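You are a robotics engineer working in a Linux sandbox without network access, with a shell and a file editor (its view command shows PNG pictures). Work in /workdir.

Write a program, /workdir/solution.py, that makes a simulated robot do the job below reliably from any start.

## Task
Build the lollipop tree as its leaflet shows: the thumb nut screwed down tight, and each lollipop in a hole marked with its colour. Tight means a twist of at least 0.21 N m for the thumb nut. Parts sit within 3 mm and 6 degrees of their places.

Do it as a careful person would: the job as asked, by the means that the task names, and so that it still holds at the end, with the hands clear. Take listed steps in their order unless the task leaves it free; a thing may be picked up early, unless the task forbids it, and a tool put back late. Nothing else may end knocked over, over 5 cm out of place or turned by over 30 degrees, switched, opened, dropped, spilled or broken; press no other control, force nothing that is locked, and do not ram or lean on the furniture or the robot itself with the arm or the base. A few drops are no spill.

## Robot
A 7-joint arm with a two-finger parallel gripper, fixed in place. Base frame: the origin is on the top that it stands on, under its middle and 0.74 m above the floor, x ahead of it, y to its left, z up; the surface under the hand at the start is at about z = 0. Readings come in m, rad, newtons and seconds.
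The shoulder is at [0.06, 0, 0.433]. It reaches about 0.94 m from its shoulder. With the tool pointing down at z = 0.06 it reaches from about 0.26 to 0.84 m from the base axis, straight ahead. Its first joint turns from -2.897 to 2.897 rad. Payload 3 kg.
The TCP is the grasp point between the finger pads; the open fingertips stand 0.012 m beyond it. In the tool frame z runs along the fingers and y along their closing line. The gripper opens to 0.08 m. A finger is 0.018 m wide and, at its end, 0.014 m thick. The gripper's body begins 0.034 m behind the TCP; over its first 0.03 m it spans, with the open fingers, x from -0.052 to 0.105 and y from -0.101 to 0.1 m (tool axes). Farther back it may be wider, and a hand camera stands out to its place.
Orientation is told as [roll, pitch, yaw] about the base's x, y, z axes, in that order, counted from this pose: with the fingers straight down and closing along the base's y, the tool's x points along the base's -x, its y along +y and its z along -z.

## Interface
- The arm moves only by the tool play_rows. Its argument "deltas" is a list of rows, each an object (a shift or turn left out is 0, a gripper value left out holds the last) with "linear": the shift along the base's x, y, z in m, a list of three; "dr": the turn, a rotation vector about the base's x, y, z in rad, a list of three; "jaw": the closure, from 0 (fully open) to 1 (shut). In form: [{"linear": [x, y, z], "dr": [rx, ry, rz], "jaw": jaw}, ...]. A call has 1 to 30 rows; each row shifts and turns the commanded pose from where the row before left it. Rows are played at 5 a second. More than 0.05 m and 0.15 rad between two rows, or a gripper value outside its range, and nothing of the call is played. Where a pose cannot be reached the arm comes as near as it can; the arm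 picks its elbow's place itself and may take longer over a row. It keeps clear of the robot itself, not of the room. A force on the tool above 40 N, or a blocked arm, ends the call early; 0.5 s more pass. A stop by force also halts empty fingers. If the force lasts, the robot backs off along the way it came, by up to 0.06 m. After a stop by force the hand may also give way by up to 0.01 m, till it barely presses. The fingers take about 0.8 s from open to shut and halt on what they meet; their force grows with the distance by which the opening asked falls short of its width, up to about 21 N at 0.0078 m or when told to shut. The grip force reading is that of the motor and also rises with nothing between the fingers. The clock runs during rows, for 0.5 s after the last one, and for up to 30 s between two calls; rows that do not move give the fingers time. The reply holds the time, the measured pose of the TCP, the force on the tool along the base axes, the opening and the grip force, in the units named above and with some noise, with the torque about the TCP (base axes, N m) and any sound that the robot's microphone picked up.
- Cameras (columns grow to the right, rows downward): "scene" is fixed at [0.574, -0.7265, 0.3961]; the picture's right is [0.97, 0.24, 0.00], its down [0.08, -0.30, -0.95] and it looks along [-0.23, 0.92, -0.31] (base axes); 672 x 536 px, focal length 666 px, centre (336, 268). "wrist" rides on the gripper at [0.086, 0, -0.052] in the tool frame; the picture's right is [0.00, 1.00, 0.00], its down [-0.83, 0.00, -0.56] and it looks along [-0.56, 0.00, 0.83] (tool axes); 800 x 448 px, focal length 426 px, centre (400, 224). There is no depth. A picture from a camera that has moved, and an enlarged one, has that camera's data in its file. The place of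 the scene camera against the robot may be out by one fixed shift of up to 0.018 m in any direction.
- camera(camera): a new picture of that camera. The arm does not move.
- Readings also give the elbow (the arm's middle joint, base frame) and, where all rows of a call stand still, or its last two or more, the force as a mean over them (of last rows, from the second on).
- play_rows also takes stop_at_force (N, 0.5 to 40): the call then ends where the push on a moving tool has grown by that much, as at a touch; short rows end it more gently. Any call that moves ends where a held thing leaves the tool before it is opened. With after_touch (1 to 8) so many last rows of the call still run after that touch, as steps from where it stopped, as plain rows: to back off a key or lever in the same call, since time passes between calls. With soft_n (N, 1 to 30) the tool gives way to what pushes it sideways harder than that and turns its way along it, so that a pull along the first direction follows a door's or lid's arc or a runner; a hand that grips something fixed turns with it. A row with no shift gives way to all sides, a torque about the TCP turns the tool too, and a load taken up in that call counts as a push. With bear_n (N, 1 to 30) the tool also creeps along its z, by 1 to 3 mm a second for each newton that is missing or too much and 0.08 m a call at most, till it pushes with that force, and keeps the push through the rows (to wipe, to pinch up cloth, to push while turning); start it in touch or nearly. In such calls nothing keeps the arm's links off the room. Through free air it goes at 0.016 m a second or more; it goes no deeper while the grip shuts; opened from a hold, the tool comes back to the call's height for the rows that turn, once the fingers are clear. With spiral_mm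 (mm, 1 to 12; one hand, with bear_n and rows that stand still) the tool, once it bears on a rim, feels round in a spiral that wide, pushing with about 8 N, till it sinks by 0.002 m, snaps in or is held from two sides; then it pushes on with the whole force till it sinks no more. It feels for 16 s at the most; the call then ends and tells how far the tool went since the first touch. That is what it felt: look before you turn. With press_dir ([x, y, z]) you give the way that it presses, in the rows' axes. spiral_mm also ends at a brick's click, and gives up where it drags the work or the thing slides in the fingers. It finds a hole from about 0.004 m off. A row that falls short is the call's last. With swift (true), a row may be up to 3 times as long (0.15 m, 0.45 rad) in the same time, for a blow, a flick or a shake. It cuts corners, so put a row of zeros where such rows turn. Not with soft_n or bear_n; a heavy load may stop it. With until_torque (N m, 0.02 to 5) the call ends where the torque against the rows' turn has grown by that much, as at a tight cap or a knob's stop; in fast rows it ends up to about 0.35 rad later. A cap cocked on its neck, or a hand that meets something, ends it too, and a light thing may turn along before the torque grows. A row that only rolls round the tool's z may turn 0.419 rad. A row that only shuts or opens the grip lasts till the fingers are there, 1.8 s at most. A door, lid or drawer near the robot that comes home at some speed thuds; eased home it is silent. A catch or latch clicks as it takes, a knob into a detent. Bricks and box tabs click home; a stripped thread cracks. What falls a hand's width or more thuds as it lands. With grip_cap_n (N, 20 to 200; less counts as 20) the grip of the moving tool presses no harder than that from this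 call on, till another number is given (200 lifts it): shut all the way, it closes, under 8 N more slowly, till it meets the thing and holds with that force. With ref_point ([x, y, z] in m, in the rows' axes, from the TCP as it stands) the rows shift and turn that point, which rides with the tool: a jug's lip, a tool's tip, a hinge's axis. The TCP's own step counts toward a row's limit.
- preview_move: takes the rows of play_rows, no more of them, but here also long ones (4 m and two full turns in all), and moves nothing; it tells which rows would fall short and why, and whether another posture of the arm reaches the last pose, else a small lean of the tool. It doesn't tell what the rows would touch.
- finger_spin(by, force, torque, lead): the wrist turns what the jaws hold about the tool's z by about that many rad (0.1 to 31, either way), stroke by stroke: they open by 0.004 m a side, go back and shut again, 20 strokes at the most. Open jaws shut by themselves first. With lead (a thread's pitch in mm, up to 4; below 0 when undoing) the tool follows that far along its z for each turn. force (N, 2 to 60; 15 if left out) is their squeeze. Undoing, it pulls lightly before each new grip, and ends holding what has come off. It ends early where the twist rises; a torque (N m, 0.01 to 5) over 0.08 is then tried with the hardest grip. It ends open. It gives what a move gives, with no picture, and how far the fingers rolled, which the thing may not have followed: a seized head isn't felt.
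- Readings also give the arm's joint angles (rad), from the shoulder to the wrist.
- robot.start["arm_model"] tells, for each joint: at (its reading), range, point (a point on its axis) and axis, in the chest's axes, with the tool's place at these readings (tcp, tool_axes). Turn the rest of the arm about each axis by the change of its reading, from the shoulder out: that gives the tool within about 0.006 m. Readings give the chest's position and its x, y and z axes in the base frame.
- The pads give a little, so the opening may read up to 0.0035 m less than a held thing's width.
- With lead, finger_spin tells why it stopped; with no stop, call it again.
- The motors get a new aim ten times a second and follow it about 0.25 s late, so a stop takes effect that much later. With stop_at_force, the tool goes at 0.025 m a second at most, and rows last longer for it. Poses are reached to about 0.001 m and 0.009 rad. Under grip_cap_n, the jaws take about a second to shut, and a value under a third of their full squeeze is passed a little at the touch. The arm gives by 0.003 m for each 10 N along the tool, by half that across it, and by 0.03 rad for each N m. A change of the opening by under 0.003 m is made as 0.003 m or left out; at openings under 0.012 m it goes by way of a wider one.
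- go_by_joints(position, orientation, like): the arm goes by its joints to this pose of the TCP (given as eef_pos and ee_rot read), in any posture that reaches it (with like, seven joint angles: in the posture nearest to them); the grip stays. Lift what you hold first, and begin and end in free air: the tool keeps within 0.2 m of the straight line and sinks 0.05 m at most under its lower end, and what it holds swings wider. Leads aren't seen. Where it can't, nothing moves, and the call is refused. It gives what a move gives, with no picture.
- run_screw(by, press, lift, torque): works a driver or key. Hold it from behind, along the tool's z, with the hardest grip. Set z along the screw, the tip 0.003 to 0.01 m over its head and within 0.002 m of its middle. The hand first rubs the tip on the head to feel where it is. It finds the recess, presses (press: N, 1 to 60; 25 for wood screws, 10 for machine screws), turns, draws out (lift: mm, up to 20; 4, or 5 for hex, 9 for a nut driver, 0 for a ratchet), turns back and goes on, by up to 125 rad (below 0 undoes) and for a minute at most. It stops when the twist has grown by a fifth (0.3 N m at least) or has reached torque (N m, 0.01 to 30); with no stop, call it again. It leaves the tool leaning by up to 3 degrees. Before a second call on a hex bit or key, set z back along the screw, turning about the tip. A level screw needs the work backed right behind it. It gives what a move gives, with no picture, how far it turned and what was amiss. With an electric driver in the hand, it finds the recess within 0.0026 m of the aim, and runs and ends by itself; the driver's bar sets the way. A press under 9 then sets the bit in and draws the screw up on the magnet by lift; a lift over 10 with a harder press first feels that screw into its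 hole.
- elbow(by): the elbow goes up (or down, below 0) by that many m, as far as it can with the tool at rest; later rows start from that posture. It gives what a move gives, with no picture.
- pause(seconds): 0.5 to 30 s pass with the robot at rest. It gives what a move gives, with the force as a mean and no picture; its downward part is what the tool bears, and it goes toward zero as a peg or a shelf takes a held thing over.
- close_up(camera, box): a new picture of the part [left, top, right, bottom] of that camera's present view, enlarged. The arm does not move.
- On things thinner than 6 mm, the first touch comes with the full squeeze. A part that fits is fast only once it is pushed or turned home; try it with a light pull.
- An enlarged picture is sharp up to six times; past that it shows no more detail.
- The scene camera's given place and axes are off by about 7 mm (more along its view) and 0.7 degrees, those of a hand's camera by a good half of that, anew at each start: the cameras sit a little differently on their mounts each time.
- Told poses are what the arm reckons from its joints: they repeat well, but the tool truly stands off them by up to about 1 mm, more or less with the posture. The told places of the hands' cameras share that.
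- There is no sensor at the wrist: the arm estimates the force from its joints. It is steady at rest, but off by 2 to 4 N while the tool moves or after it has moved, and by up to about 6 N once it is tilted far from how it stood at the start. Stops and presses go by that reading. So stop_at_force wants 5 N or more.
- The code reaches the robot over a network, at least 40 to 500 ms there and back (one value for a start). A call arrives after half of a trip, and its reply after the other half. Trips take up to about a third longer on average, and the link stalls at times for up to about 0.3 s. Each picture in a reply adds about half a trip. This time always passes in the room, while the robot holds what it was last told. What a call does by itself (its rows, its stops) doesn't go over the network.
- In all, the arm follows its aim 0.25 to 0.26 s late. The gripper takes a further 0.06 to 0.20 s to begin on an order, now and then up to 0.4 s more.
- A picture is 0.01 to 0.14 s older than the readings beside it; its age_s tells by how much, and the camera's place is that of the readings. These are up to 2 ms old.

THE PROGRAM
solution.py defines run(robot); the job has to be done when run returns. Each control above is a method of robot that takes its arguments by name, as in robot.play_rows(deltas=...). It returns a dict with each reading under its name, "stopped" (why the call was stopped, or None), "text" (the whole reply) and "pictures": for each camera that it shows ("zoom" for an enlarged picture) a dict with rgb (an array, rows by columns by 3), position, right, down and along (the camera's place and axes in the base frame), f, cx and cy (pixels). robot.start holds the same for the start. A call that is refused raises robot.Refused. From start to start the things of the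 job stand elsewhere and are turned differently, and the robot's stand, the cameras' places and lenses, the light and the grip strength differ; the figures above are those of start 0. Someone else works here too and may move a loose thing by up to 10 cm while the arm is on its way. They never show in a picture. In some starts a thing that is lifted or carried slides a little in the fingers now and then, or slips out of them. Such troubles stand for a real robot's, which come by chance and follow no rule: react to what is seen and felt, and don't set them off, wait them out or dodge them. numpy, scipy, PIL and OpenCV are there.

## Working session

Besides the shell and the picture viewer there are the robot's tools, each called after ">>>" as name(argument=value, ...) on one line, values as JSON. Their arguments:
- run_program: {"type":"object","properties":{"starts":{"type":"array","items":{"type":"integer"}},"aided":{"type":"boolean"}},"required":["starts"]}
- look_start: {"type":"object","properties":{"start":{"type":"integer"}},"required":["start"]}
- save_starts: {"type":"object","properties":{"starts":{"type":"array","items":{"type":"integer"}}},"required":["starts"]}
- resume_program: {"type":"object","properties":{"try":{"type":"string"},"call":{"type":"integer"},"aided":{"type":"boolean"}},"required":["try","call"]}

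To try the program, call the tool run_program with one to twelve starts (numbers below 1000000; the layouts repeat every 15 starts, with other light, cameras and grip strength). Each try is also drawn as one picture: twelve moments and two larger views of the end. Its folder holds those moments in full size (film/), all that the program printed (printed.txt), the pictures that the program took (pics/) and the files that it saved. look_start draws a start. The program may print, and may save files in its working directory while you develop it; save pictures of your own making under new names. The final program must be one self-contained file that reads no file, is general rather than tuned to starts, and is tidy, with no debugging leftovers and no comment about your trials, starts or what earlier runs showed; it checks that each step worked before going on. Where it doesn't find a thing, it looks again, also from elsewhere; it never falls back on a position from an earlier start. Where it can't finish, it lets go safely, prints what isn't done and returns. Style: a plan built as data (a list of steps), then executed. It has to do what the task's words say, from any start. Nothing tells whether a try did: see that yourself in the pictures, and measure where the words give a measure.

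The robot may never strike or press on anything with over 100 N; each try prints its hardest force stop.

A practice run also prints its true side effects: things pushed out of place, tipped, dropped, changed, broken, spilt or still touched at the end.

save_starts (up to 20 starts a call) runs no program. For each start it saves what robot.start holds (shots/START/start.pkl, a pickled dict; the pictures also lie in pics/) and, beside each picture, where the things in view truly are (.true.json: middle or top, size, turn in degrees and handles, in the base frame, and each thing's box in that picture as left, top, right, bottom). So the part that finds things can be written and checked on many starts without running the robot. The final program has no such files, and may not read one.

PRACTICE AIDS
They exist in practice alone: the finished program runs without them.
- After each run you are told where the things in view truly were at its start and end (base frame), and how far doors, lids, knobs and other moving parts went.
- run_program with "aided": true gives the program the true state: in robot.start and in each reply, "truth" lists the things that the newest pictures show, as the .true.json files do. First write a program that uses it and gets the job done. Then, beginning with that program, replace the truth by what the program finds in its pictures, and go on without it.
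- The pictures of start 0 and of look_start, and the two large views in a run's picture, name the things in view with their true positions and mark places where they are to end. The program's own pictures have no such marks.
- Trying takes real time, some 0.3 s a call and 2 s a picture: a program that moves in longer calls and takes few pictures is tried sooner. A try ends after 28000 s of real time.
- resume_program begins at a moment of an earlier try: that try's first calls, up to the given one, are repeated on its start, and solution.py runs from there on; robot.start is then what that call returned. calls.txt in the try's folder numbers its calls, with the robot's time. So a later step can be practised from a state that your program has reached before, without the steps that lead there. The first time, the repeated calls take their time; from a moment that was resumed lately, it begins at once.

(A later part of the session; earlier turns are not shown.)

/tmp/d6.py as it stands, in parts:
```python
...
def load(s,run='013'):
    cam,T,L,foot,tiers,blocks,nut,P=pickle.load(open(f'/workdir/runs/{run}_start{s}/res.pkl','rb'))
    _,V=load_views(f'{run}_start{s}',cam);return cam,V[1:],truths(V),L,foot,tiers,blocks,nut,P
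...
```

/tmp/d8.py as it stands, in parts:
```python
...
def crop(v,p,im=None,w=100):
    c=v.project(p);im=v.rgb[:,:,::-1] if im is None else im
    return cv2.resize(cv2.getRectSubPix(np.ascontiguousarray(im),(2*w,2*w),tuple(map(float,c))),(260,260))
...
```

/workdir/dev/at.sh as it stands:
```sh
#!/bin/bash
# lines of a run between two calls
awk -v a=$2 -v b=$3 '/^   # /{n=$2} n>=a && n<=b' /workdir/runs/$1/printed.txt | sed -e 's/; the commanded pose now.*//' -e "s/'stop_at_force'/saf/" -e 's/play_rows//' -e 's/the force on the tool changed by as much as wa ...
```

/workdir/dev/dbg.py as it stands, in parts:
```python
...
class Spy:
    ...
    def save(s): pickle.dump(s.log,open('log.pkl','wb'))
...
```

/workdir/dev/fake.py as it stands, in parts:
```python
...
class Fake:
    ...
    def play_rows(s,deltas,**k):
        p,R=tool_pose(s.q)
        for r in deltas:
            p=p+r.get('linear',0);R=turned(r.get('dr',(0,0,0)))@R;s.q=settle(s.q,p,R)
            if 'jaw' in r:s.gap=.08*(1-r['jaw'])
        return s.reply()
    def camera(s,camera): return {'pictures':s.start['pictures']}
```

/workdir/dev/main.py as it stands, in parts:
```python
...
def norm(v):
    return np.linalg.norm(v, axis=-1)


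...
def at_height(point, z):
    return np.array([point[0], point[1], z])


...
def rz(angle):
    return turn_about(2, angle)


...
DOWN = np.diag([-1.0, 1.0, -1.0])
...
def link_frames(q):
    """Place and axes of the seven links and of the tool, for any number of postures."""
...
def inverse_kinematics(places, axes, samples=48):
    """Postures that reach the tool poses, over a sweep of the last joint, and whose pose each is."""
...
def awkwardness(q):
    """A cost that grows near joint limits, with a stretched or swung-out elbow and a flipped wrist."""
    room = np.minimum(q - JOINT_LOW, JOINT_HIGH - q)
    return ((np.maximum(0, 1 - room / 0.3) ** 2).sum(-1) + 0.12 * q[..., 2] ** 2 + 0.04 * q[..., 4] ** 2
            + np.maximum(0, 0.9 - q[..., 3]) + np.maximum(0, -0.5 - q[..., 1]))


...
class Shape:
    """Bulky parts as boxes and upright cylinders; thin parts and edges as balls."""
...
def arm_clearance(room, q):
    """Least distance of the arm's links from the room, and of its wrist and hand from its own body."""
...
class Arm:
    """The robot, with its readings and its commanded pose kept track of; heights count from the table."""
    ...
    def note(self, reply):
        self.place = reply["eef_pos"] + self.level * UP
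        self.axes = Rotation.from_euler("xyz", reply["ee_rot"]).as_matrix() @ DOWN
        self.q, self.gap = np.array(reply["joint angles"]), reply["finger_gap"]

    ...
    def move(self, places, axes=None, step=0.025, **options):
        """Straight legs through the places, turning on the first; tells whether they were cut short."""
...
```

```bash
cd /workdir; dev/at.sh 016_start20 138 156 220; ls runs/016_start20/pics | head -60
```

```text
   # 138 go_by_joints REFUSED it found no way there; nothing moved
   # 139 go_by_joints {} t418 [ 0.49   -0.248   0.1051] F [-1.   0.2 -0.8] g 0.0249 
   # 140 go_by_joints {} t419 [ 0.4364 -0.2047  0.1431] F [-1.   0.9 -1.1] g 0.0249 
   # 141 go_by_joints {} t422 [ 0.3748 -0.1507  0.2655] F [-1.2  0.7 -0.9] g 0.0249 
   # 142 go_by_joints {} t424 [0.4142 0.0152 0.2261] F [-0.6 -0.1 -1.8] g 0.0249 
< carry green [0.4177 0.0097 0.18  ] c0.6 gap42 a50 f0 off[-3  0  5] legs1/1 0.4s
   # 143 camera
   # 144  {saf: 8, 'rows': 1} t425 [0.4141 0.0141 0.2062] F [-2.3  0.2 -0.2] g 0.0249 
   # 145 camera
> find_held_lollipop @145 green [-0.0032 -0.0001  0.0055]>[ 0.772 -0.     0.635]
< find_held_lollipop green [-0.0033 -0.      0.0054]>[ 0.774 -0.003  0.633] 0.3s
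  votes [1.48 1.49]
> follow_tree @145 small tier [0.4553 0.0043 0.095 ] yaw36.9 tilt0.0
> look_again @145 small tier [0.4553 0.0043 0.095 ] yaw36.9 tilt0.0
< look_again small tier [0.4544 0.0034 0.0959] yaw36.8 tilt0.0 0.0s
< follow_tree small tier [0.4544 0.0034 0.0959] yaw36.8 tilt0.0 0.0s
> put_tip_in @145 [0.4168 0.0088 0.1154]
   # 146  {'rows': 2} t427 [0.4131 0.0145 0.2005] F [-1.9 -0.1 -0.2] g 0.0249 
> press_down @146 [0.4131 0.0145 0.1816] 0.002
   # 147  {saf: 6, 'rows': 13} t428 [0.413  0.0142 0.1959] F [-2.1  0.3 -0.5] g 0.0249 stopped in row 4: touch
< press_down 0.0144 0.0s
   # 148  {'rows': 1} t429 [0.413  0.0144 0.2015] F [-1.6  0.2 -1.8] g 0.0249 
> press_down @148 [0.413  0.0144 0.1826] 0.002
   # 149  {saf: 6, 'rows': 13} t430 [0.4132 0.0142 0.1959] F [-1.7  0.5 -1.1] g 0.0249 stopped in row 5: touch
< press_down 0.0134 0.0s
   # 150  {'rows': 1} t431 [0.4129 0.0142 0.2014] F [-1.7  0.6 -2. ] g 0.0249 
   # 151  {'rows': 1} t432 [0.4147 0.0115 0.2013] F [-2.2  1.9 -1.2] g 0.0249 
> press_down @151 [0.4147 0.0115 0.1824] 0.002
   # 152  {saf: 6, 'rows': 13} t434 [0.4145 0.0126 0.1976] F [-2.1  1.3  0. ] g 0.0249 stopped in row 4: touch
< press_down 0.0153 0.0s
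   # 153  {'rows': 1} t434 [0.4145 0.0113 0.2023] F [-1.3  1.6 -2.3] g 0.0249 
   # 154  {'rows': 2} t435 [0.4108 0.0177 0.2019] F [-1.5  0.9 -1. ] g 0.0249 
   # 155  {'rows': 1} t436 [0.4098 0.0177 0.201 ] F [-1.7  1.  -0.8] g 0.0249 
> press_down @155 [0.4098 0.0177 0.1821] 0.002
   # 156  {saf: 6, 'rows': 13} t438 [0.4098 0.018  0.1974] F [-2.1  1.4  0.1] g 0.0249 stopped in row 4: touch
< press_down 0.0154 0.0s
000_scene.json
000_scene.png
000_wrist.json
000_wrist.png
006_wrist.json
006_wrist.png
008_wrist.json
008_wrist.png
011_wrist.json
011_wrist.png
013_wrist.json
013_wrist.png
016_wrist.json
016_wrist.png
021_wrist.json
021_wrist.png
024_wrist.json
024_wrist.png
026_wrist.json
026_wrist.png
030_wrist.json
030_wrist.png
032_wrist.json
032_wrist.png
037_wrist.json
037_wrist.png
041_wrist.json
041_wrist.png
052_wrist.json
052_wrist.png
057_wrist.json
057_wrist.png
070_wrist.json
070_wrist.png
074_wrist.json
074_wrist.png
075_zoom.json
075_zoom.png
079_wrist.json
079_wrist.png
084_wrist.json
084_wrist.png
088_wrist.json
088_wrist.png
095_wrist.json
095_wrist.png
100_wrist.json
100_wrist.png
105_wrist.json
105_wrist.png
110_wrist.json
110_wrist.png
112_wrist.json
112_wrist.png
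114_wrist.json
114_wrist.png
117_wrist.json
117_wrist.png
120_wrist.json
120_wrist.png
```

```bash
cd /workdir; ls runs/016_start20/pics | sed -n 60,90p; python3 -c "
from PIL import Image
a=Image.open('runs/016_start20/pics/145_wrist.png');b=Image.open('runs/019_start20/pics/271_wrist.png')
W=Image.new('RGB',(1600,900))
W.paste(a,(0,0));W.paste(b,(800,0))
W.paste(a.crop((300,220,500,448)).resize((400,452),Image.BICUBIC),(200,448));W.paste(b.crop((300,220,500,448)).resize((400,452),Image.BICUBIC),(1000,448))
W.save('dev/t.png')"; cat runs/019_start20/calls.txt | sed -n '140,150p' | cut -c1-200
```

```text
120_wrist.png
124_wrist.json
124_wrist.png
129_wrist.json
129_wrist.png
132_wrist.json
132_wrist.png
138_wrist.json
138_wrist.png
141_wrist.json
141_wrist.png
147_wrist.json
147_wrist.png
157_wrist.json
157_wrist.png
161_wrist.json
161_wrist.png
165_wrist.json
165_wrist.png
173_wrist.json
173_wrist.png
175_wrist.json
175_wrist.png
213_wrist.json
213_wrist.png
217_wrist.json
217_wrist.png
219_wrist.json
219_wrist.png
221_wrist.json
221_wrist.png
140 423.3 s go_by_joints
141 423.4 s camera
142 425.6 s play_rows
143 425.8 s camera
144 427.2 s play_rows
145 430.4 s play_rows
146 431.2 s play_rows
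147 432.0 s play_rows
148 432.8 s play_rows
149 433.6 s play_rows
150 434.4 s play_rowsTraceback (most recent call last):
  File "<string>", line 3, in <module>
    a=Image.open('runs/016_start20/pics/145_wrist.png');b=Image.open('runs/019_start20/pics/271_wrist.png')
    fp = builtins.open(filename, "rb")
FileNotFoundError: [Errno 2] No such file or directory: 'runs/016_start20/pics/145_wrist.png'
```

View /workdir/dev/t.png

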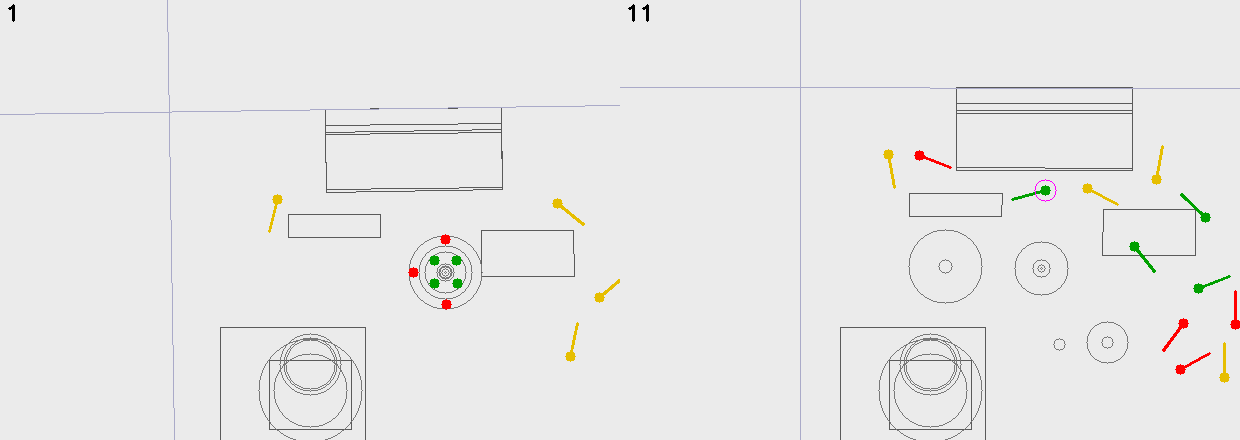

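```bash
cd /workdir; cat dev/off.py | head -70; python3 -c "
import pickle
from PIL import Image
log=pickle.load(open('runs/016_start20/log.pkl','rb'))
a=Image.fromarray(log[145][2]['pictures']['wrist']['rgb']);b=Image.open('runs/019_start20/pics/271_wrist.png')
W=Image.new('RGB',(1600,900))
W.paste(a,(0,0));W.paste(b,(800,0))
W.paste(a.crop((300,220,500,448)).resize((400,452),Image.BICUBIC),(200,448));W.paste(b.crop((300,220,500,448)).resize((400,452),Image.BICUBIC),(1000,448))
W.save('dev/t.png')"
```

```text
import sys; sys.path.insert(0,'/workdir/dev')
from main import *
import pickle,glob,time
np.set_printoptions(precision=4,suppress=True,linewidth=200)
def load_views(run,cam=None):
    L=pickle.load(open(glob.glob(f'/workdir/runs/{run}')[0]+'/log.pkl','rb'));V=[];P=[]
    for i,e in enumerate(L):
        n,k,r=e[:3]
        if not isinstance(r,dict):continue
        if 'eef_pos' in r: st=r
        elif len(e)>3: st=e[3]
        for c,p in (r.get('pictures') or {}).items():
            if c=='wrist' or (c=='zoom' and k.get('camera')=='wrist'):
                hand=np.array(st['eef_pos']),Rotation.from_euler('xyz',st['ee_rot']).as_matrix()@DOWN
                cam=cam or Camera(p,*hand)
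                v=View(cam,p,hand,st['finger_gap']);v.kind=c;v.truth=r.get('truth');v.n=i;v.q=np.array(st['joint angles']);V.append(v);P.append(p)
    cam.balance_on(V[1:6])
    return cam,V
def draw(v,pts,col=(255,0,255),im=None,r=1):
    im=v.rgb[:,:,::-1].copy() if im is None else im
    for p in v.project(np.reshape(pts,(-1,3))):
        if abs(p).max()<5000: cv2.circle(im,(int(p[0]*16-8),int(p[1]*16-8)),r*16,col,-1,cv2.LINE_AA,4)
    return im
def sheet(ims,cols,out='/workdir/dev/t.png',scale=1):
    ims=[cv2.resize(i,None,fx=scale,fy=scale,interpolation=cv2.INTER_AREA) for i in ims]
    ims+= [ims[0]*0]*(-len(ims)%cols)
    cv2.imwrite(out,np.vstack([np.hstack(ims[i:i+cols]) for i in range(0,len(ims),cols)]))
def survey(s): return load_views(f'01[12]_start{s}')
def truths(V):
    T={}
    for v in V:
        for t in v.truth or []: T[(t['name'],tuple(t['centre']))]=t
    return list(T.values())
```

View /workdir/dev/t.png

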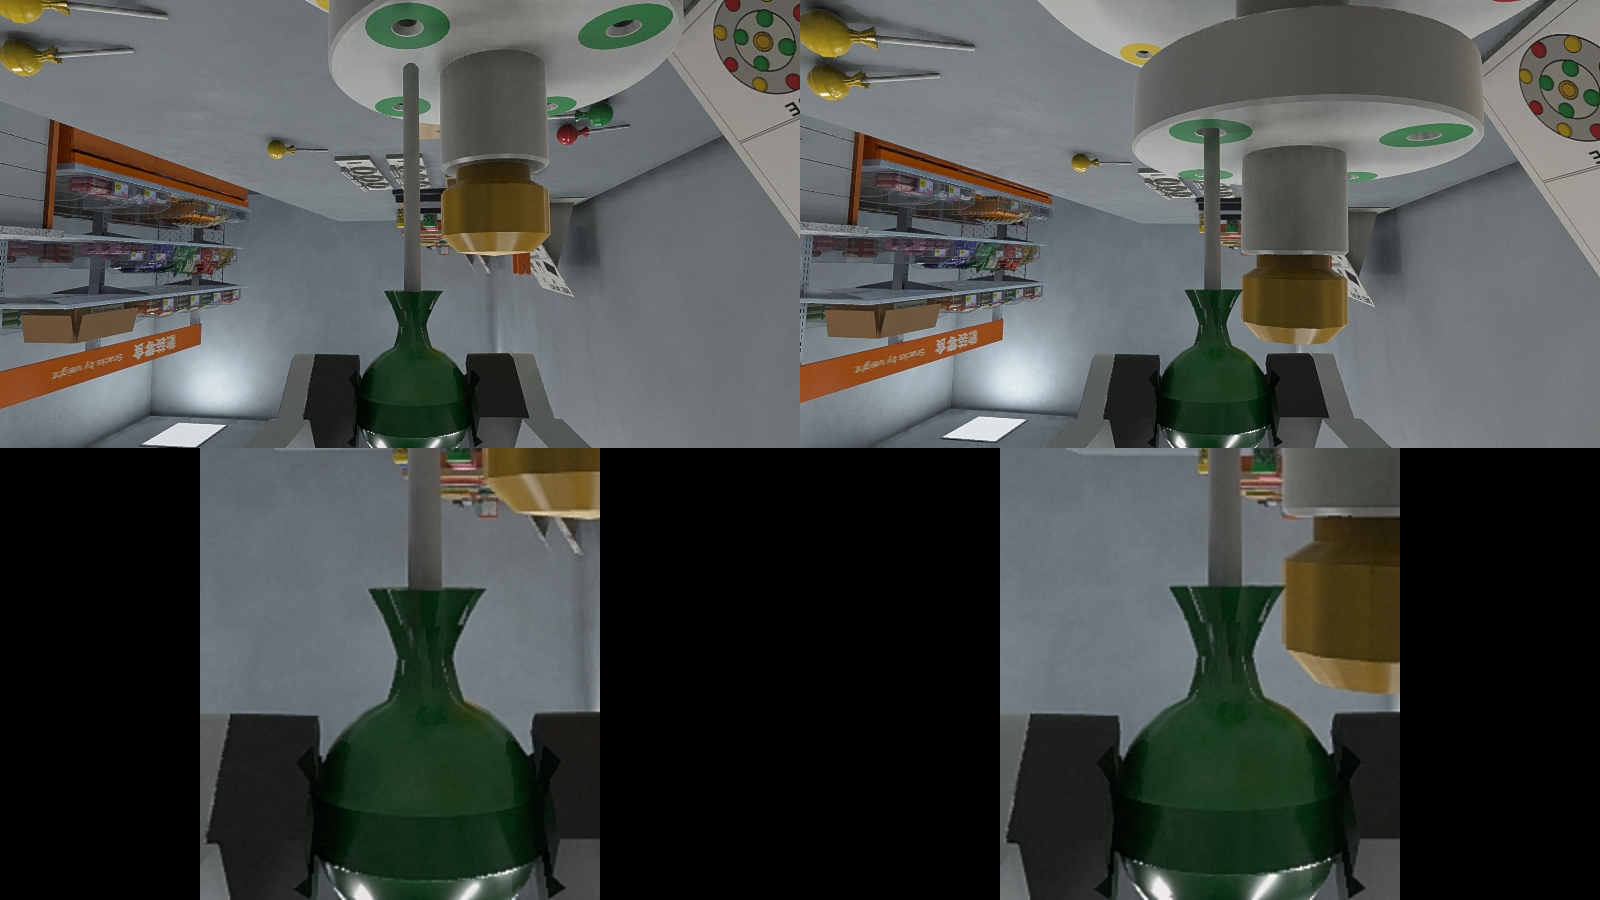

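```bash
cd /workdir; cat runs/019_start20/pics/271_wrist.json; echo; python3 -c "
import pickle
log=pickle.load(open('runs/016_start20/log.pkl','rb'))
p=log[145][2]['pictures']['wrist'];print({k:v for k,v in p.items() if k!='rgb'})"; sed -n '135,175p' runs/016_start20/calls.txt | tr '\n' ';'; echo; wc -l runs/019_start20/calls.txt; dev/at.sh 016_start20 156 185 160
```

```text
{"position": [0.3544, 0.0921, 0.1455], "right": [0.7955, 0.6058, -0.0175], "down": [0.0647, -0.0562, 0.9963], "along": [0.6026, -0.7937, -0.0839], "f": 426.5, "cx": 400.0, "cy": 224.0, "age_s": 0.034}
{'position': array([0.3563, 0.0887, 0.1716]), 'right': array([0.7926, 0.6097, 0.0022]), 'down': array([ 0.054 , -0.0738,  0.9958]), 'along': array([ 0.6074, -0.7892, -0.0914]), 'f': 426.5, 'cx': 400.0, 'cy': 224.0, 'age_s': 0.044}
135 415.8 s play_rows;136 415.9 s camera;137 418.1 s go_by_joints;138 419.4 s go_by_joints;139 422.1 s go_by_joints;140 423.5 s go_by_joints;141 423.6 s camera;142 425.1 s play_rows;143 425.2 s camera;144 426.6 s play_rows;145 428.1 s play_rows;146 428.9 s play_rows;147 430.5 s play_rows;148 431.3 s play_rows;149 432.1 s play_rows;150 433.5 s play_rows;151 434.3 s play_rows;152 435.3 s play_rows;153 436.1 s play_rows;154 437.6 s play_rows;155 438.4 s play_rows;156 439.6 s play_rows;157 441.0 s play_rows;158 441.8 s play_rows;159 443.2 s play_rows;160 444.7 s play_rows;161 445.5 s play_rows;162 446.5 s play_rows;163 448.0 s play_rows;164 448.8 s play_rows;165 449.8 s play_rows;166 451.3 s play_rows;167 452.1 s play_rows;168 453.1 s play_rows;169 455.5 s go_by_joints;170 457.9 s go_by_joints;171 460.2 s go_by_joints;172 464.1 s play_rows;173 465.1 s play_rows;174 466.5 s play_rows;175 468.5 s play_rows;
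237 runs/019_start20/calls.txt
   # 156  {saf: 6, 'rows': 13} t438 [0.4098 0.018  0.1974] F [-2.1  1.4  0.1] g 0.0249 stopped in row 4: touch
< press_down 0.0154 0.0s
   # 157  {'rows': 1} t438 [0.4096 0.0177 0.2031] F [-1.9  1.4 -2. ] g 0.0249 
   # 158  {'rows': 3} t440 [0.4174 0.0088 0.2009] F [-1.4  1.6 -2.2] g 0.0249 
> press_down @158 [0.4174 0.0088 0.182 ] 0.002
   # 159  {saf: 6, 'rows': 13} t441 [0.4171 0.0086 0.1977] F [-1.2  1.1 -0.1] g 0.0249 stopped in row 4: touch
< press_down 0.0158 0.0s
   # 160  {'rows': 1} t442 [0.4171 0.0089 0.2028] F [-0.9  0.1 -2.7] g 0.0249 
   # 161  {'rows': 4} t443 [0.4085 0.0208 0.2012] F [-0.7 -0.8 -2.2] g 0.0249 
> press_down @161 [0.4085 0.0208 0.1823] 0.002
   # 162  {saf: 6, 'rows': 13} t445 [0.4086 0.0205 0.1977] F [-1.2  0.1 -0.2] g 0.0249 stopped in row 4: touch
< press_down 0.0155 0.0s
   # 163  {'rows': 1} t446 [0.4084 0.0205 0.2031] F [-0.3  0.2 -2.2] g 0.0249 
   # 164  {'rows': 2} t446 [0.4149 0.0166 0.2009] F [-1.2  1.3 -2.1] g 0.0249 
> press_down @164 [0.4149 0.0166 0.182 ] 0.002
   # 165  {saf: 6, 'rows': 13} t448 [0.414  0.0158 0.1963] F [-1.7  1.  -0.9] g 0.0249 stopped in row 5: touch
< press_down 0.0144 0.0s
   # 166  {'rows': 1} t449 [0.4151 0.0166 0.2016] F [-0.6  2.7 -3. ] g 0.0249 
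   # 167  {'rows': 2} t450 [0.41   0.0127 0.2014] F [-0.3  2.9 -2.6] g 0.0249 
> press_down @167 [0.41   0.0127 0.1825] 0.002
   # 168  {saf: 6, 'rows': 13} t451 [0.4103 0.0126 0.1977] F [-1.1  1.2 -0.9] g 0.0249 stopped in row 4: touch
< press_down 0.0153 0.0s
   # 169  {'rows': 1} t452 [0.4091 0.0119 0.2027] F [-1.4  0.1 -2.4] g 0.0249 
green lollipop 1 in its hole: the green lollipop did not find its hole; looking again
===== the parts found @169
   # 170  {'rows': 2} t453 [0.4137 0.0138 0.2257] F [-1.7  1.  -2.3] g 0.0249 
> put_down @170
   # 171 go_by_joints {} t456 [ 0.3517 -0.0915  0.2609] F [-1.3  1.8 -1.1] g 0.0249 
   # 172 go_by_joints {} t458 [ 0.6168 -0.1328  0.1635] F [-0.2  0.6 -1.2] g 0.0249 
   # 173 go_by_joints {} t460 [ 0.5401 -0.3544  0.1018] F [0.5 0.3 0.2] g 0.0249 
   # 174  {saf: 8, 'rows': 4} t464 [ 0.5395 -0.3551  0.0216] F [0.6 0.  0.2] g 0.0249 
> let_go @174 green [ 0.5407 -0.3541  0.0139] c1.2 gap42 a50 f0 off[-4  0  7] legs1/1 green [ 0.5407 -0.3541  0.0129]>[-0.495  0.858 -0.137]
   # 175  {'rows': 1, 'jaw': 0.47} t465 [ 0.5396 -0.355   0.0217] F [0.7 0.  0.2] g 0.0418 
   # 176  {'rows': 4} t466 [ 0.5536 -0.3887  0.0809] F [ 0.4  0.  -1.2] g 0.0418 
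< put_down green [ 0.5407 -0.3541  0.0129]>[-0.495  0.858 -0.137] 1.1s
   # 177  {'rows': 7} t468 [ 0.5537 -0.3888  0.2415] F [0.3 0.8 0.5] g 0.0418 
> survey @177
   # 178 go_by_joints {} t471 [ 0.5234 -0.4107  0.2907] F [ 1.2 -1.  -0.9] g 0.0418 
   # 179 go_by_joints {} t473 [ 0.5076 -0.399   0.3473] F [-0.1 -0.3 -0.4] g 0.0418 
   # 180 go_by_joints {} t475 [ 0.5324 -0.3685  0.3487] F [-1.  -0.1 -1.2] g 0.0418 
   # 181 camera
   # 182 go_by_joints {} t477 [ 0.4694 -0.3565  0.3252] F [-0.4  0.   0. ] g 0.0418 
   # 183 go_by_joints {} t479 [ 0.407  -0.2933  0.3206] F [ 0.8 -1.4  0.8] g 0.0418 
   # 184 go_by_joints {} t481 [ 0.3597 -0.1947  0.3479] F [ 0.2 -0.5  0.8] g 0.0418 
   # 185 camera
```

```bash
cd /workdir; cat > solution.py <<'E'
import sys; sys.path.insert(0,'/workdir/dev')
from main import *
np.set_printoptions(precision=4,suppress=True)
def run(robot):
    arm=Arm(robot);p0=arm.place.copy();d=np.array([.6,-.8,0]);l=np.array([.8,.6,0]);print(p0)
    def goto(p):
        for _ in range(4):
            if norm(p-arm.place)<.0004: break
            arm.move(arm.aim[0]+p-arm.place,step=.004)
    def probe(a,b,force):
        goto(at_height(arm.place,p0[2]+.001));goto(p0+(a*d+b*l)/1000);s=arm.place-p0
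        r=robot.play_rows(deltas=[{'linear':[0,0,-.002]}]*12,stop_at_force=force);arm.note(r);arm.aim=arm.place,arm.axes
        e=arm.place-p0;print(force,'from %.1f %.1f'%(s@d*1e3,s@l*1e3),'to %.1f %.1f z %.1f'%(e@d*1e3,e@l*1e3,e[2]*1e3),r['ft_force'],r['finger_gap'])
    for f in (6,12):
        for b in (0,1,2,3,4,-1,-2): probe(0,b,f)
        for a in (1,2,3,4,-1,-2,-3,-4): probe(a,0.5,f)
        goto(at_height(arm.place,p0[2]+.001));goto(p0);robot.camera(camera='wrist')
E
```

```text
(no output)
```

>>> resume_program(try="016_start20", call=144)

```text
start 20: the program ran to its end; ended at 653 s after 221 calls; force stops 0; side effects: lol green is still touched; picture: runs/020_start20/film.png
truly, at the start (base frame, m): lollipop tree foot middle [0.455, 0.004, 0.079], turned 127.0 degrees; large tier middle [0.246, 0.094, 0.03], turned -33.0 degrees; small tier middle [0.468, -0.397, 0.025], turned -68.0 degrees; red lollipop middle [0.869, -0.178, 0.008], turned -26.0 degrees; yellow lollipop middle [0.539, 0.083, 0.008], turned -64.0 degrees; red lollipop middle [0.649, -0.034, 0.008], turned 47.0 degrees; yellow lollipop middle [0.354, -0.241, 0.008], turned -53.0 degrees; red lollipop middle [0.311, -0.127, 0.008], turned -120.0 degrees; yellow lollipop middle [0.802, -0.264, 0.008], turned 10.0 degrees; red lollipop middle [0.183, 0.355, 0.008], turned 176.0 degrees; yellow lollipop middle [0.503, -0.098, 0.008], turned 65.0 degrees; green lollipop middle [0.794, -0.168, 0.008], turned -44.0 degrees; green lollipop middle [0.581, -0.337, 0.008], turned -84.0 degrees; green lollipop middle [0.726, -0.098, 0.009], turned 12.0 degrees; green lollipop middle [0.377, 0.358, 0.009], turned -106.0 degrees; thumb nut middle [0.495, -0.265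, 0.013], turned 17.0 degrees
truly, at the end (base frame, m): lollipop tree foot middle [0.455, 0.004, 0.079], turned 127.0 degrees; large tier middle [0.455, 0.004, 0.065], turned -143.0 degrees; small tier middle [0.455, 0.004, 0.12], turned -143.0 degrees; red lollipop middle [0.869, -0.178, 0.008], turned -26.0 degrees; yellow lollipop middle [0.346, -0.325, 0.008], turned -32.0 degrees; red lollipop middle [0.649, -0.034, 0.008], turned 47.0 degrees; yellow lollipop middle [0.354, -0.241, 0.008], turned -53.0 degrees; red lollipop middle [0.311, -0.127, 0.008], turned -120.0 degrees; yellow lollipop middle [0.802, -0.264, 0.008], turned 10.0 degrees; red lollipop middle [0.183, 0.355, 0.008], turned 176.0 degrees; yellow lollipop middle [0.611, -0.483, 0.008], turned 62.0 degrees; green lollipop middle [0.794, -0.168, 0.008], turned -44.0 degrees; green lollipop middle [0.418, 0.009, 0.166], turned 112.0 degrees; green lollipop middle [0.726, -0.098, 0.009], turned 12.0 degrees; green lollipop middle [0.377, 0.358, 0.009], turned -106.0 degrees; thumb nut middle [0.455, 0.004, 0.158], turned 53.0 degrees
[0.413 0.015 0.201]
6 from -0.4 0.4 to 0.7 0.5 z -4.5 [-0.9, 0.8, -0.6] 0.0249
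6 from -0.2 1.2 to -0.4 0.6 z -20.3 [-1.9, 0.8, 0.5] 0.0249
6 from -0.4 2.5 to -0.7 2.2 z -4.0 [-1.7, 0.7, -1.3] 0.0249
6 from -0.3 2.8 to -0.0 2.6 z -3.2 [-2.0, 1.0, -0.2] 0.0249
6 from -0.0 4.3 to 0.1 4.0 z -3.3 [-1.7, -0.1, -0.4] 0.0249
6 from 0.0 -1.1 to -0.2 -0.5 z -20.4 [-1.7, 1.0, 0.3] 0.0249
6 from -0.2 -2.2 to 0.1 -2.0 z -4.8 [-1.3, 1.5, -0.8] 0.0249
6 from 0.8 0.4 to 0.5 0.0 z -20.2 [-2.1, 0.0, -0.7] 0.0249
6 from 2.1 0.3 to 1.6 0.7 z -4.5 [-2.9, 0.7, -1.3] 0.0249
6 from 3.0 0.6 to 2.3 -0.4 z -4.3 [-1.6, 0.6, -1.4] 0.0249
6 from 3.8 0.4 to 3.7 0.2 z -3.3 [-1.3, 1.2, -0.9] 0.0249
6 from -0.7 0.8 to -0.2 0.3 z -20.4 [-1.0, -0.8, 0.2] 0.0249
6 from -1.9 0.7 to -1.5 0.6 z -20.4 [-1.4, 0.1, -0.5] 0.0249
6 from -3.3 0.7 to -2.8 0.4 z -20.2 [-1.0, 1.8, 0.5] 0.0249
6 from -3.9 -0.4 to -3.0 0.0 z -20.4 [-0.6, 0.7, 0.3] 0.0249
12 from -0.3 0.2 to -0.1 -0.1 z -3.8 [-2.3, 2.1, -0.5] 0.0249
12 from -0.7 1.0 to -0.6 1.1 z -3.8 [-2.0, 2.2, -1.0] 0.0249
12 from -0.5 2.1 to -0.7 1.6 z -3.4 [-1.2, 2.6, -0.3] 0.0249
12 from -0.0 3.1 to -0.5 2.9 z -3.5 [-1.6, 1.1, 0.7] 0.0249
12 from -0.9 4.1 to -0.8 3.9 z -3.6 [-1.7, 1.4, 0.8] 0.0249
12 from -0.0 -1.4 to -0.5 -1.6 z -3.5 [-2.0, 1.4, 0.1] 0.0249
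12 from 0.9 -2.6 to 0.5 -2.4 z -3.5 [-2.1, 1.5, 0.2] 0.0249
12 from 1.2 0.2 to 1.0 0.3 z -3.5 [-0.8, 1.3, -0.2] 0.0249
12 from 1.8 1.0 to 1.0 0.0 z -3.6 [-1.9, 0.3, -0.5] 0.0249
12 from 2.8 0.8 to 2.8 0.1 z -3.7 [-2.0, 1.1, -1.8] 0.0249
12 from 4.3 0.3 to 3.6 0.3 z -3.6 [-2.8, 0.7, -0.8] 0.0249
12 from -1.0 0.1 to -1.1 0.6 z -3.5 [-2.2, 0.9, -0.4] 0.0249
12 from -2.0 -0.1 to -1.6 -0.1 z -3.6 [-2.8, 0.7, -0.6] 0.0249
12 from -2.9 1.0 to -2.9 0.3 z -20.5 [-3.8, 1.3, -0.5] 0.0249
12 from -3.8 0.9 to -3.3 -0.0 z -20.5 [-1.4, 1.3, 0.5] 0.0249
```

```bash
cd /workdir; export OMP_NUM_THREADS=1 OPENBLAS_NUM_THREADS=1; cat dev/sub.py dev/build.sh; cat > /tmp/g.py <<'E'
import sys; sys.path.insert(0,'/workdir/dev')
from main import *
np.set_printoptions(precision=2,suppress=True,linewidth=200)
def gain(q):
    frames=link_frames(q)
    spins=np.stack([f[1][...,2] for f in frames[:7]],-2)
    lev=frames[-1][0][...,None,:]-np.stack([np.broadcast_to(f[0],frames[-1][0].shape) for f in frames[:7]],-2)
    J=np.concatenate([np.cross(spins,lev),spins],-1)
    C=np.linalg.inv(np.swapaxes(J,-1,-2)@J)
    return np.sqrt(np.trace(C[...,:3,:3],axis1=-2,axis2=-1))
for r in (.25,.27,.29,.31,.33,.36,.4,.45):
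    p=np.array([[.06+r,0,.161]]);ax=(rz(2.1)@DOWN)[None]
    q,_=inverse_kinematics(p,ax,400)
    q=q[(abs(q[:,2])<1.6)&(abs(q[:,4])<1.6)]
    q=q[np.argsort(q[:,2])];g=gain(q);gaps,own=arm_clearance(Shape(),q)
    print(r,len(q))
    for t in (0,.25,.5,.75,1,1.25):
        k=abs(q[:,2]-t).argmin()
        if abs(q[k,2]-t)<.12: print('   ',q[k],'gain %.1f own %.3f awk %.2f'%(g[k],own[k],awkwardness(q[k])))
E
python3 /tmp/g.py; cat dev/own.py | head -40
```

```text
def sub(p,old,new):
    p='/workdir/'+p;s=open(p).read();assert s.count(old)==1,(p,old,s.count(old));open(p,'w').write(s.replace(old,new))
def between(p,a,b,new):
    p='/workdir/'+p;s=open(p).read();i=s.index(a);j=s.index(b,i);open(p,'w').write(s[:i]+new+s[j:])
#!/bin/bash
cat /workdir/src/[a-z]_*.py > /workdir/dev/main.py
0.25 14
    [-1.76  0.24  1.35  3.03 -1.31  0.24 -1.21] gain 42.9 own -0.044 awk 1.22
0.27 50
    [-1.61  0.23  1.25  2.98 -1.21  0.23 -1.27] gain 39.1 own -0.027 awk 0.93
0.29 105
    [-0.7   0.05  0.58  3.03 -0.38  0.08 -1.84] gain 67.3 own 0.037 awk 0.98
    [-0.91  0.07  0.74  3.01 -0.54  0.09 -1.73] gain 73.0 own 0.020 awk 0.93
    [-1.25  0.13  1.    2.97 -0.88  0.15 -1.49] gain 53.3 own -0.001 awk 0.78
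    [-1.62  0.37  1.26  2.91 -1.29  0.37 -1.21] gain 22.4 own -0.008 awk 0.61
0.31 140
    [ 0.01  0.07 -0.01  2.98  0.    0.09 -2.1 ] gain 8.6 own 0.071 awk 0.66
    [-0.32  0.07  0.26  2.98 -0.2   0.1  -1.96] gain 22.7 own 0.072 awk 0.65
    [-0.62  0.09  0.5   2.97 -0.4   0.11 -1.82] gain 37.0 own 0.058 awk 0.62
    [-0.94  0.12  0.75  2.94 -0.65  0.14 -1.64] gain 41.6 own 0.032 awk 0.56
    [-1.25  0.2   0.99  2.91 -0.94  0.21 -1.43] gain 32.6 own 0.015 awk 0.47
    [-1.59  0.47  1.25  2.85 -1.31  0.46 -1.2 ] gain 16.7 own 0.010 awk 0.41
0.33 139
    [ 0.01  0.1  -0.01  2.92  0.    0.12 -2.1 ] gain 8.1 own 0.080 awk 0.38
    [-0.31  0.11  0.26  2.92 -0.21  0.13 -1.95] gain 16.6 own 0.081 awk 0.37
    [-0.61  0.12  0.49  2.9  -0.43  0.14 -1.8 ] gain 25.9 own 0.074 awk 0.35
    [-0.92  0.17  0.74  2.88 -0.68  0.18 -1.62] gain 28.9 own 0.049 awk 0.32
    [-1.26  0.28  1.01  2.84 -1.    0.28 -1.39] gain 23.0 own 0.032 awk 0.28
    [-1.58  0.59  1.25  2.79 -1.35  0.57 -1.18] gain 13.1 own 0.028 awk 0.29
0.36 137
    [ 0.01  0.15 -0.    2.83  0.    0.16 -2.1 ] gain 7.5 own 0.094 awk 0.10
    [-0.31  0.16  0.25  2.83 -0.23  0.17 -1.94] gain 12.0 own 0.095 awk 0.10
    [-0.61  0.18  0.49  2.81 -0.46  0.19 -1.77] gain 17.6 own 0.097 awk 0.10
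    [-0.93  0.24  0.75  2.78 -0.73  0.24 -1.57] gain 19.4 own 0.074 awk 0.12
    [-1.22  0.36  0.99  2.75 -1.01  0.35 -1.38] gain 16.4 own 0.060 awk 0.16
    [-1.54  0.72  1.24  2.7  -1.36  0.69 -1.18] gain 10.4 own 0.055 awk 0.26
0.4 136
    [ 0.01  0.21 -0.    2.71  0.    0.22 -2.1 ] gain 6.9 own 0.112 awk 0.00
    [-0.31  0.22  0.25  2.7  -0.25  0.23 -1.92] gain 9.2 own 0.113 awk 0.01
    [-0.61  0.26  0.5   2.69 -0.5   0.26 -1.74] gain 12.4 own 0.115 awk 0.04
    [-0.9   0.32  0.74  2.66 -0.75  0.32 -1.56] gain 13.4 own 0.110 awk 0.09
    [-1.19  0.48  0.99  2.62 -1.04  0.46 -1.36] gain 11.8 own 0.096 awk 0.16
    [-1.5   0.93  1.26  2.58 -1.42  0.88 -1.18] gain 8.0 own 0.090 awk 0.27
0.45 129
    [ 0.    0.3  -0.    2.55  0.    0.3  -2.1 ] gain 6.4 own 0.134 awk 0.00
    [-0.29  0.31  0.24  2.54 -0.25  0.31 -1.92] gain 7.4 own 0.135 awk 0.01
    [-0.6   0.35  0.51  2.53 -0.52  0.35 -1.73] gain 9.2 own 0.137 awk 0.04
    [-0.87  0.44  0.75  2.5  -0.78  0.43 -1.55] gain 9.8 own 0.141 awk 0.09
    [-1.15  0.62  1.    2.46 -1.06  0.59 -1.36] gain 8.9 own 0.135 awk 0.16
    [-1.39  0.99  1.23  2.43 -1.38  0.93 -1.22] gain 7.2 own 0.129 awk 0.26
import pickle,numpy as np,sys,glob,re
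sys.path.insert(0,'/workdir/dev')
from main import *
np.set_printoptions(precision=3,suppress=True,linewidth=200)
def parts(q):
    frames=link_frames(q[None]);out={}
    for k,b in list(LINK_BALLS.items())[2:]+[(7,balls_at(HAND_POINTS,0.006))]:
        P=carried(*frames[k],b[:,:3]);o=STAND.solid_distance(P)-b[:,3];off=P-SHOULDER;res=[o.min()]
        for link, low, high in ((1, -0.07, 0.07), (2, 0.0, 0.15),(2,0.15,.3)):
            axis = frames[link][1][:, None, :, 2];along = np.clip((off * axis).sum(-1), low, high)
            res.append((norm(off - along[..., None] * axis) - 0.06-b[:,3]).min())
        out[k]=np.round(np.array(res)*1e3).astype(int).tolist()
    return out
def rows():
  for d in sorted(glob.glob('/workdir/runs/01[4-9]*')+glob.glob('/workdir/runs/0[2-9]*')):
    try: L=pickle.load(open(d+'/log.pkl','rb'))
    except: continue
    for k,(n,a,r) in enumerate(L):
        if isinstance(r,dict) and 'joint angles' in r: yield d[-11:],k,n,np.array(r['joint angles']),r['text']
if __name__=='__main__':
  R=list(rows());pickle.dump(R,open('/tmp/rows.pkl','wb'));seen=[]
  for d,k,n,q,t in R:
    if 'out of reach' in t:
        if any(np.abs(q-s).max()<.05 for s in seen): continue
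        seen.append(q);print(d,k,q,re.findall(r'\((row.*)\)',t)[0][:110],parts(q))
  Q=np.array([q for d,k,n,q,t in R]);own=arm_clearance(Shape(),Q)[1];seen=[]
  for i in np.argsort(own)[:150]:
    d,k,n,q,t=R[i]
    if 'out of reach' in t or any(np.abs(q-s).max()<.1 for s in seen): continue
    seen.append(q);print('ok',d,k,n[:4],q,parts(q))
```

```bash
cd /workdir; export OMP_NUM_THREADS=1 OPENBLAS_NUM_THREADS=1; python3 dev/own.py | cut -c1-300 | head -40; cat dev/sim.py; cat dev/fake.py
```

```text
016_start16 291 [ 0.976  0.78  -1.049  2.932 -2.496  0.49  -2.306] row 4: the arm would meet the robot's body; short by 0.017 m and 0.0 rad {4: [87, 27, 73, 74], 5: [16, 45, 79, 170], 6: [75, 131, 172, 276], 7: [41, 137, 170, 294]}
016_start24 487 [-1.997  0.661  0.524  2.772 -2.571 -0.267  0.6  ] row 4: the arm would meet the robot's body; short by 0.003 m and 0.0 rad {4: [75, 138, 103, 99], 5: [79, 71, 108, 144], 6: [72, 110, 149, 232], 7: [4, 66, 98, 212]}
016_start24 500 [-2.033  0.578  0.705  2.498 -2.857 -0.574  1.07 ] row 9: joint 5, 6 at its end (1 is at the shoulder); short by 0.017 m and 0.0 rad {4: [218, 194, 141, 127], 5: [173, 140, 177, 183], 6: [165, 148, 194, 238], 7: [83, 83, 130, 190]}
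016_start24 768 [-2.039  0.421  0.895  2.707 -2.855 -0.572  0.855] row 6: joint 5, 6 at its end (1 is at the shoulder); short by 0.015 m and 0.0 rad {4: [174, 142, 112, 106], 5: [114, 65, 120, 145], 6: [105, 73, 127, 201], 7: [27, 16, 62, 156]}
016_start24 851 [-2.002  0.658  0.546  2.772 -2.606 -0.265  0.656] row 2: the arm would meet the robot's body; short by 0.004 m and 0.0 rad {4: [80, 138, 103, 99], 5: [78, 69, 106, 143], 6: [71, 108, 147, 231], 7: [3, 64, 96, 211]}
016_start24 1107 [-0.873  0.581 -0.602  2.768  1.079  1.824 -0.222] row 3: the arm would meet the robot's body; short by 0.023 m and 0.035 rad {4: [174, 150, 103, 99], 5: [92, 148, 182, 222], 6: [77, 186, 199, 271], 7: [9, 145, 146, 197]}
ok 016_start24 866 play [-2.005  0.644  0.546  2.78  -2.594 -0.271  0.641] {4: [80, 136, 102, 98], 5: [77, 67, 105, 142], 6: [71, 105, 144, 229], 7: [3, 61, 93, 210]}
ok 016_start24 1300 play [-2.117  0.794  0.424  2.834 -2.262 -0.126  0.536] {4: [10, 103, 83, 84], 5: [65, 70, 109, 153], 6: [61, 126, 162, 248], 7: [6, 89, 121, 238]}
ok 016_start20 326 play [-2.396  1.18   0.986  2.875 -1.23   0.424 -1.079] {4: [59, 14, 63, 69], 5: [103, 93, 147, 202], 6: [177, 172, 228, 309], 7: [112, 121, 169, 268]}
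ok /014_start8 317 play [ 0.096  0.883  0.674  2.506  1.389  0.063 -0.037] {4: [168, 194, 140, 126], 5: [129, 224, 259, 270], 6: [96, 308, 336, 361], 7: [13, 268, 294, 341]}
ok 016_start24 742 play [-1.628  0.63   0.377  2.663 -2.609 -0.391  0.449] {4: [124, 169, 119, 111], 5: [109, 117, 139, 160], 6: [95, 139, 170, 236], 7: [10, 94, 113, 209]}
ok /015_start8 37 play [ 1.192  0.672  0.136  2.48  -2.297  0.414  1.428] {4: [96, 196, 142, 128], 5: [80, 213, 229, 252], 6: [60, 307, 317, 355], 7: [7, 305, 321, 371]}
ok 016_start24 1109 play [-0.824  0.351 -0.728  2.855  0.998  1.796 -0.077] {4: [164, 129, 90, 88], 5: [111, 113, 154, 206], 6: [94, 151, 168, 255], 7: [17, 103, 107, 185]}
ok 016_start20 515 go_b [ 1.127  0.194 -0.168  2.978 -1.522  1.278 -2.286] {4: [18, 33, 30, 48], 5: [92, 111, 114, 184], 6: [100, 170, 182, 283], 7: [47, 170, 189, 273]}
ok /015_start8 33 go_b [ 1.271  0.422  0.098  2.642 -2.133  0.332  1.321] {4: [137, 146, 112, 112], 5: [130, 172, 189, 225], 6: [93, 255, 264, 323], 7: [19, 247, 266, 339]}
ok 016_start20 434 play [ 0.546 -0.045 -0.278  3.018 -2.166  0.599 -3.374] {4: [40, 20, 41, 49], 5: [69, 82, 84, 177], 6: [107, 159, 161, 273], 7: [60, 126, 143, 262]}
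ok 016_start20 534 play [ 0.733 -0.106  0.124  3.021 -1.412  1.199  0.529] {4: [24, 20, 21, 41], 5: [97, 98, 100, 176], 6: [129, 167, 167, 276], 7: [69, 122, 145, 253]}
ok 016_start24 1247 play [-2.264  0.41   0.894  2.758 -2.646 -0.572  0.531] {4: [140, 124, 105, 100], 5: [107, 54, 112, 140], 6: [103, 64, 122, 198], 7: [34, 11, 58, 160]}
ok 016_start24 1296 play [-2.077  0.663  0.443  2.88  -2.244 -0.213  0.59 ] {4: [20, 88, 74, 75], 5: [66, 57, 96, 141], 6: [62, 104, 143, 233], 7: [12, 66, 97, 220]}
ok 016_start24 715 play [ 0.248  0.707  0.183  2.552 -1.969  0.279 -2.733] {4: [112, 161, 123, 122], 5: [110, 204, 226, 247], 6: [88, 280, 297, 341], 7: [17, 252, 263, 333]}
ok 016_start24 737 go_b [-1.669  0.353  0.475  2.751 -2.585 -0.574  0.529] {4: [135, 145, 106, 101], 5: [108, 82, 117, 142], 6: [99, 90, 128, 202], 7: [19, 35, 63, 162]}
ok 016_start20 355 go_b [-1.189  0.478  0.623  2.964 -2.665  0.744 -0.571] {4: [48, 85, 73, 73], 5: [22, 39, 76, 181], 6: [54, 154, 182, 286], 7: [34, 182, 194, 288]}
"""runs the real steps against a kinematic fake with perfect perception"""
import sys; sys.path.insert(0,'/workdir/dev')
import main as M
from main import *
import pickle,time
from fake import Fake
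np.set_printoptions(precision=2,suppress=True,linewidth=220)
def desc(v):
    h=v.held;return '%s %s c%.1f gap%d a%d f%d off%s legs%d/%d'%(v.thing.name,v.thing.place,v.cost,v.gap*1e3,np.degrees(np.arctan2(h.axes[0,2],h.axes[2,2])),np.degrees(np.arcsin(h.axes[1,2])),(h.place*1e3).round().astype(int),len(v.empty.shifts)-1,len(v.loaded.shifts)-1)
class V:
    def __init__(s,b): s.hand=b.arm.place,b.arm.axes;s.eye=b.arm.place+b.arm.axes@b.camera.seat
class Stop(Exception): pass
def scatter(b,seed,count=6):
    """moves some loose things by up to 10 cm"""
    rng=np.random.default_rng(seed);loose=[t for t in b.things if not isinstance(t,Block) and t.place[2]<.02]
    for k in rng.permutation(len(loose))[:count]:
        t=loose[k];room=b.room(t)+STAND
        for _ in range(50):
            m=replace(t,place=t.place+rng.uniform(.03,.1)*heading(rng.uniform(0,7)),axes=rz(rng.normal(0,.5))@t.axes);B=m.shape().balls
            if (room.distance(B[:,:3])-B[:,3]).min()>.003 and room.distance(m.place+.01*UP)>getattr(m,'radius')*isinstance(m,(Tier,Foot)) and STAND.solid_distance(at_height(m.place,.08))>.03+.08*isinstance(m,(Tier,Foot)) and norm(m.place)<.85 and ((m.place-b.leaflet[0])@rz(b.leaflet[1]))[1]<.1:
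                t.place,t.axes=m.place,m.axes;break
def simulate(s,verbose):
    R=Fake(s%15);b=Bench(R);b.camera,b.leaflet,b.things=pickle.load(open(f'/workdir/dev/bench{s%15}.pkl','rb'));b.surveys=1
    for t in b.things:
        if isinstance(t,Lollipop): t.axes=t.pointing(t.stick).axes
    if s>=15: scatter(b,s)
    st=dict(w=0,shift=0,surv=-2,high=0,worst=0,slide=0,noway=0)
    def survey(self):
        st['surv']+=1
        if st['surv']>7: raise Stop
    Bench.survey=survey;Bench.picture=lambda self:V(self);Bench.look_again=lambda self,t,*a,**k:t
    M.find_held_lollipop=lambda v,h:h;M.measure_held_tier=lambda b:None;M.measure_post=lambda b:None
    def grip(self,gap): self.gap=R.gap=gap or st['w']
    Arm.grip=grip
    def press(b,place,*a):
        z=place[2]+(0.008 if b.held.name=='nut' else 0);b.arm.move(at_height(b.arm.aim[0],z));return z-place[2]
    M.press_down=press
    def spin(**k): r=R.reply();r['stopped']='torque';return r
    R.finger_spin=spin
    def take(b,v):
        st['w']=v.holds.width
        if verbose>1 or (verbose and v.cost>5): print('  ',s,'take',desc(v),flush=True)
        return ORIG['take'](b,v)
    def shift(b,v):
        st['shift']+=1
        if verbose: print('  ',s,'shift',desc(v),flush=True)
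        return ORIG['shift'](b,v)
    def carry(b,o):
        n=len(R.trace);v=ORIG['carry'](b,o);z=tool_pose(np.array(R.trace[n-1:]))[0][:,2].max();st['high']+=z>.35;st['worst']=max(st['worst'],v.cost)
        if verbose>1 or (verbose and v.cost>5): print('  ',s,'carry',desc(v),'z %.2f'%z,flush=True)
        return v
    def slide_foot(b,site):
        f=b.find('foot');st['slide']+=1
        if verbose: print('  ',s,'slide',f.place,site.place,'%.1f -> %.1f'%(site_cost(b,f),site_cost(b,site)))
        return ORIG['slide_foot'](b,site)
    def find_route(*a):
        r=ORIG['find_route'](*a)
        if r is None: st['noway']+=1;pickle.dump(a,open(f'/tmp/route{s}.pkl','wb'))
        return r
    M.take,M.shift,M.carry,M.slide_foot,M.find_route=take,shift,carry,slide_foot,find_route
    Bench.__new__=lambda cls,r:b;init=Bench.__init__;Bench.__init__=lambda *a:None
    t0=time.time()
    try: M.run(R)
    except Stop: pass
    Bench.__init__=init;Bench.__new__=lambda cls,*a:object.__new__(cls)
    undone=[x.goal for x in PLAN[1:-1] if not x.done(b)]
    if undone: pickle.dump((b.things,b.arm.q,b.setbacks),open(f'/tmp/fail{s}.pkl','wb'))
    st.pop('w');print(s,'BAD '+undone[0] if undone else 'ok',' '.join('%s %.3g'%x for x in st.items()),'calls',R.n,'%.0fs'%(time.time()-t0),flush=True)
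    return b
ORIG={n:getattr(M,n) for n in ('take','shift','carry','slide_foot','find_route')}
if __name__=='__main__':
    for s in map(int,sys.argv[2:]): simulate(s,int(sys.argv[1]))
"""kinematic stand-in for the robot, for testing motion planning offline"""
import sys; sys.path.insert(0,'/workdir/dev')
from main import *
import pickle
class Fake:
    class Refused(Exception): pass
    def __init__(s,n):
        s.start=pickle.load(open(f'/workdir/shots/{n}/start.pkl','rb'));s.q=np.array(s.start['joint angles']);s.gap=.08;s.trace=[s.q];s.n=0
    def reply(s):
        s.n+=1;p,R=tool_pose(s.q);s.trace.append(s.q)
        return {'eef_pos':p,'ee_rot':Rotation.from_matrix(R@DOWN).as_euler('xyz'),'joint angles':s.q,'finger_gap':s.gap,'ft_force':[0,0,0],'stopped':None,'text':''}
    def go_by_joints(s,position,orientation,like): s.q=np.array(like);return s.reply()
    def play_rows(s,deltas,**k):
        p,R=tool_pose(s.q)
        for r in deltas:
            p=p+r.get('linear',0);R=turned(r.get('dr',(0,0,0)))@R;s.q=settle(s.q,p,R)
            if 'jaw' in r:s.gap=.08*(1-r['jaw'])
        return s.reply()
    def camera(s,camera): return {'pictures':s.start['pictures']}
```

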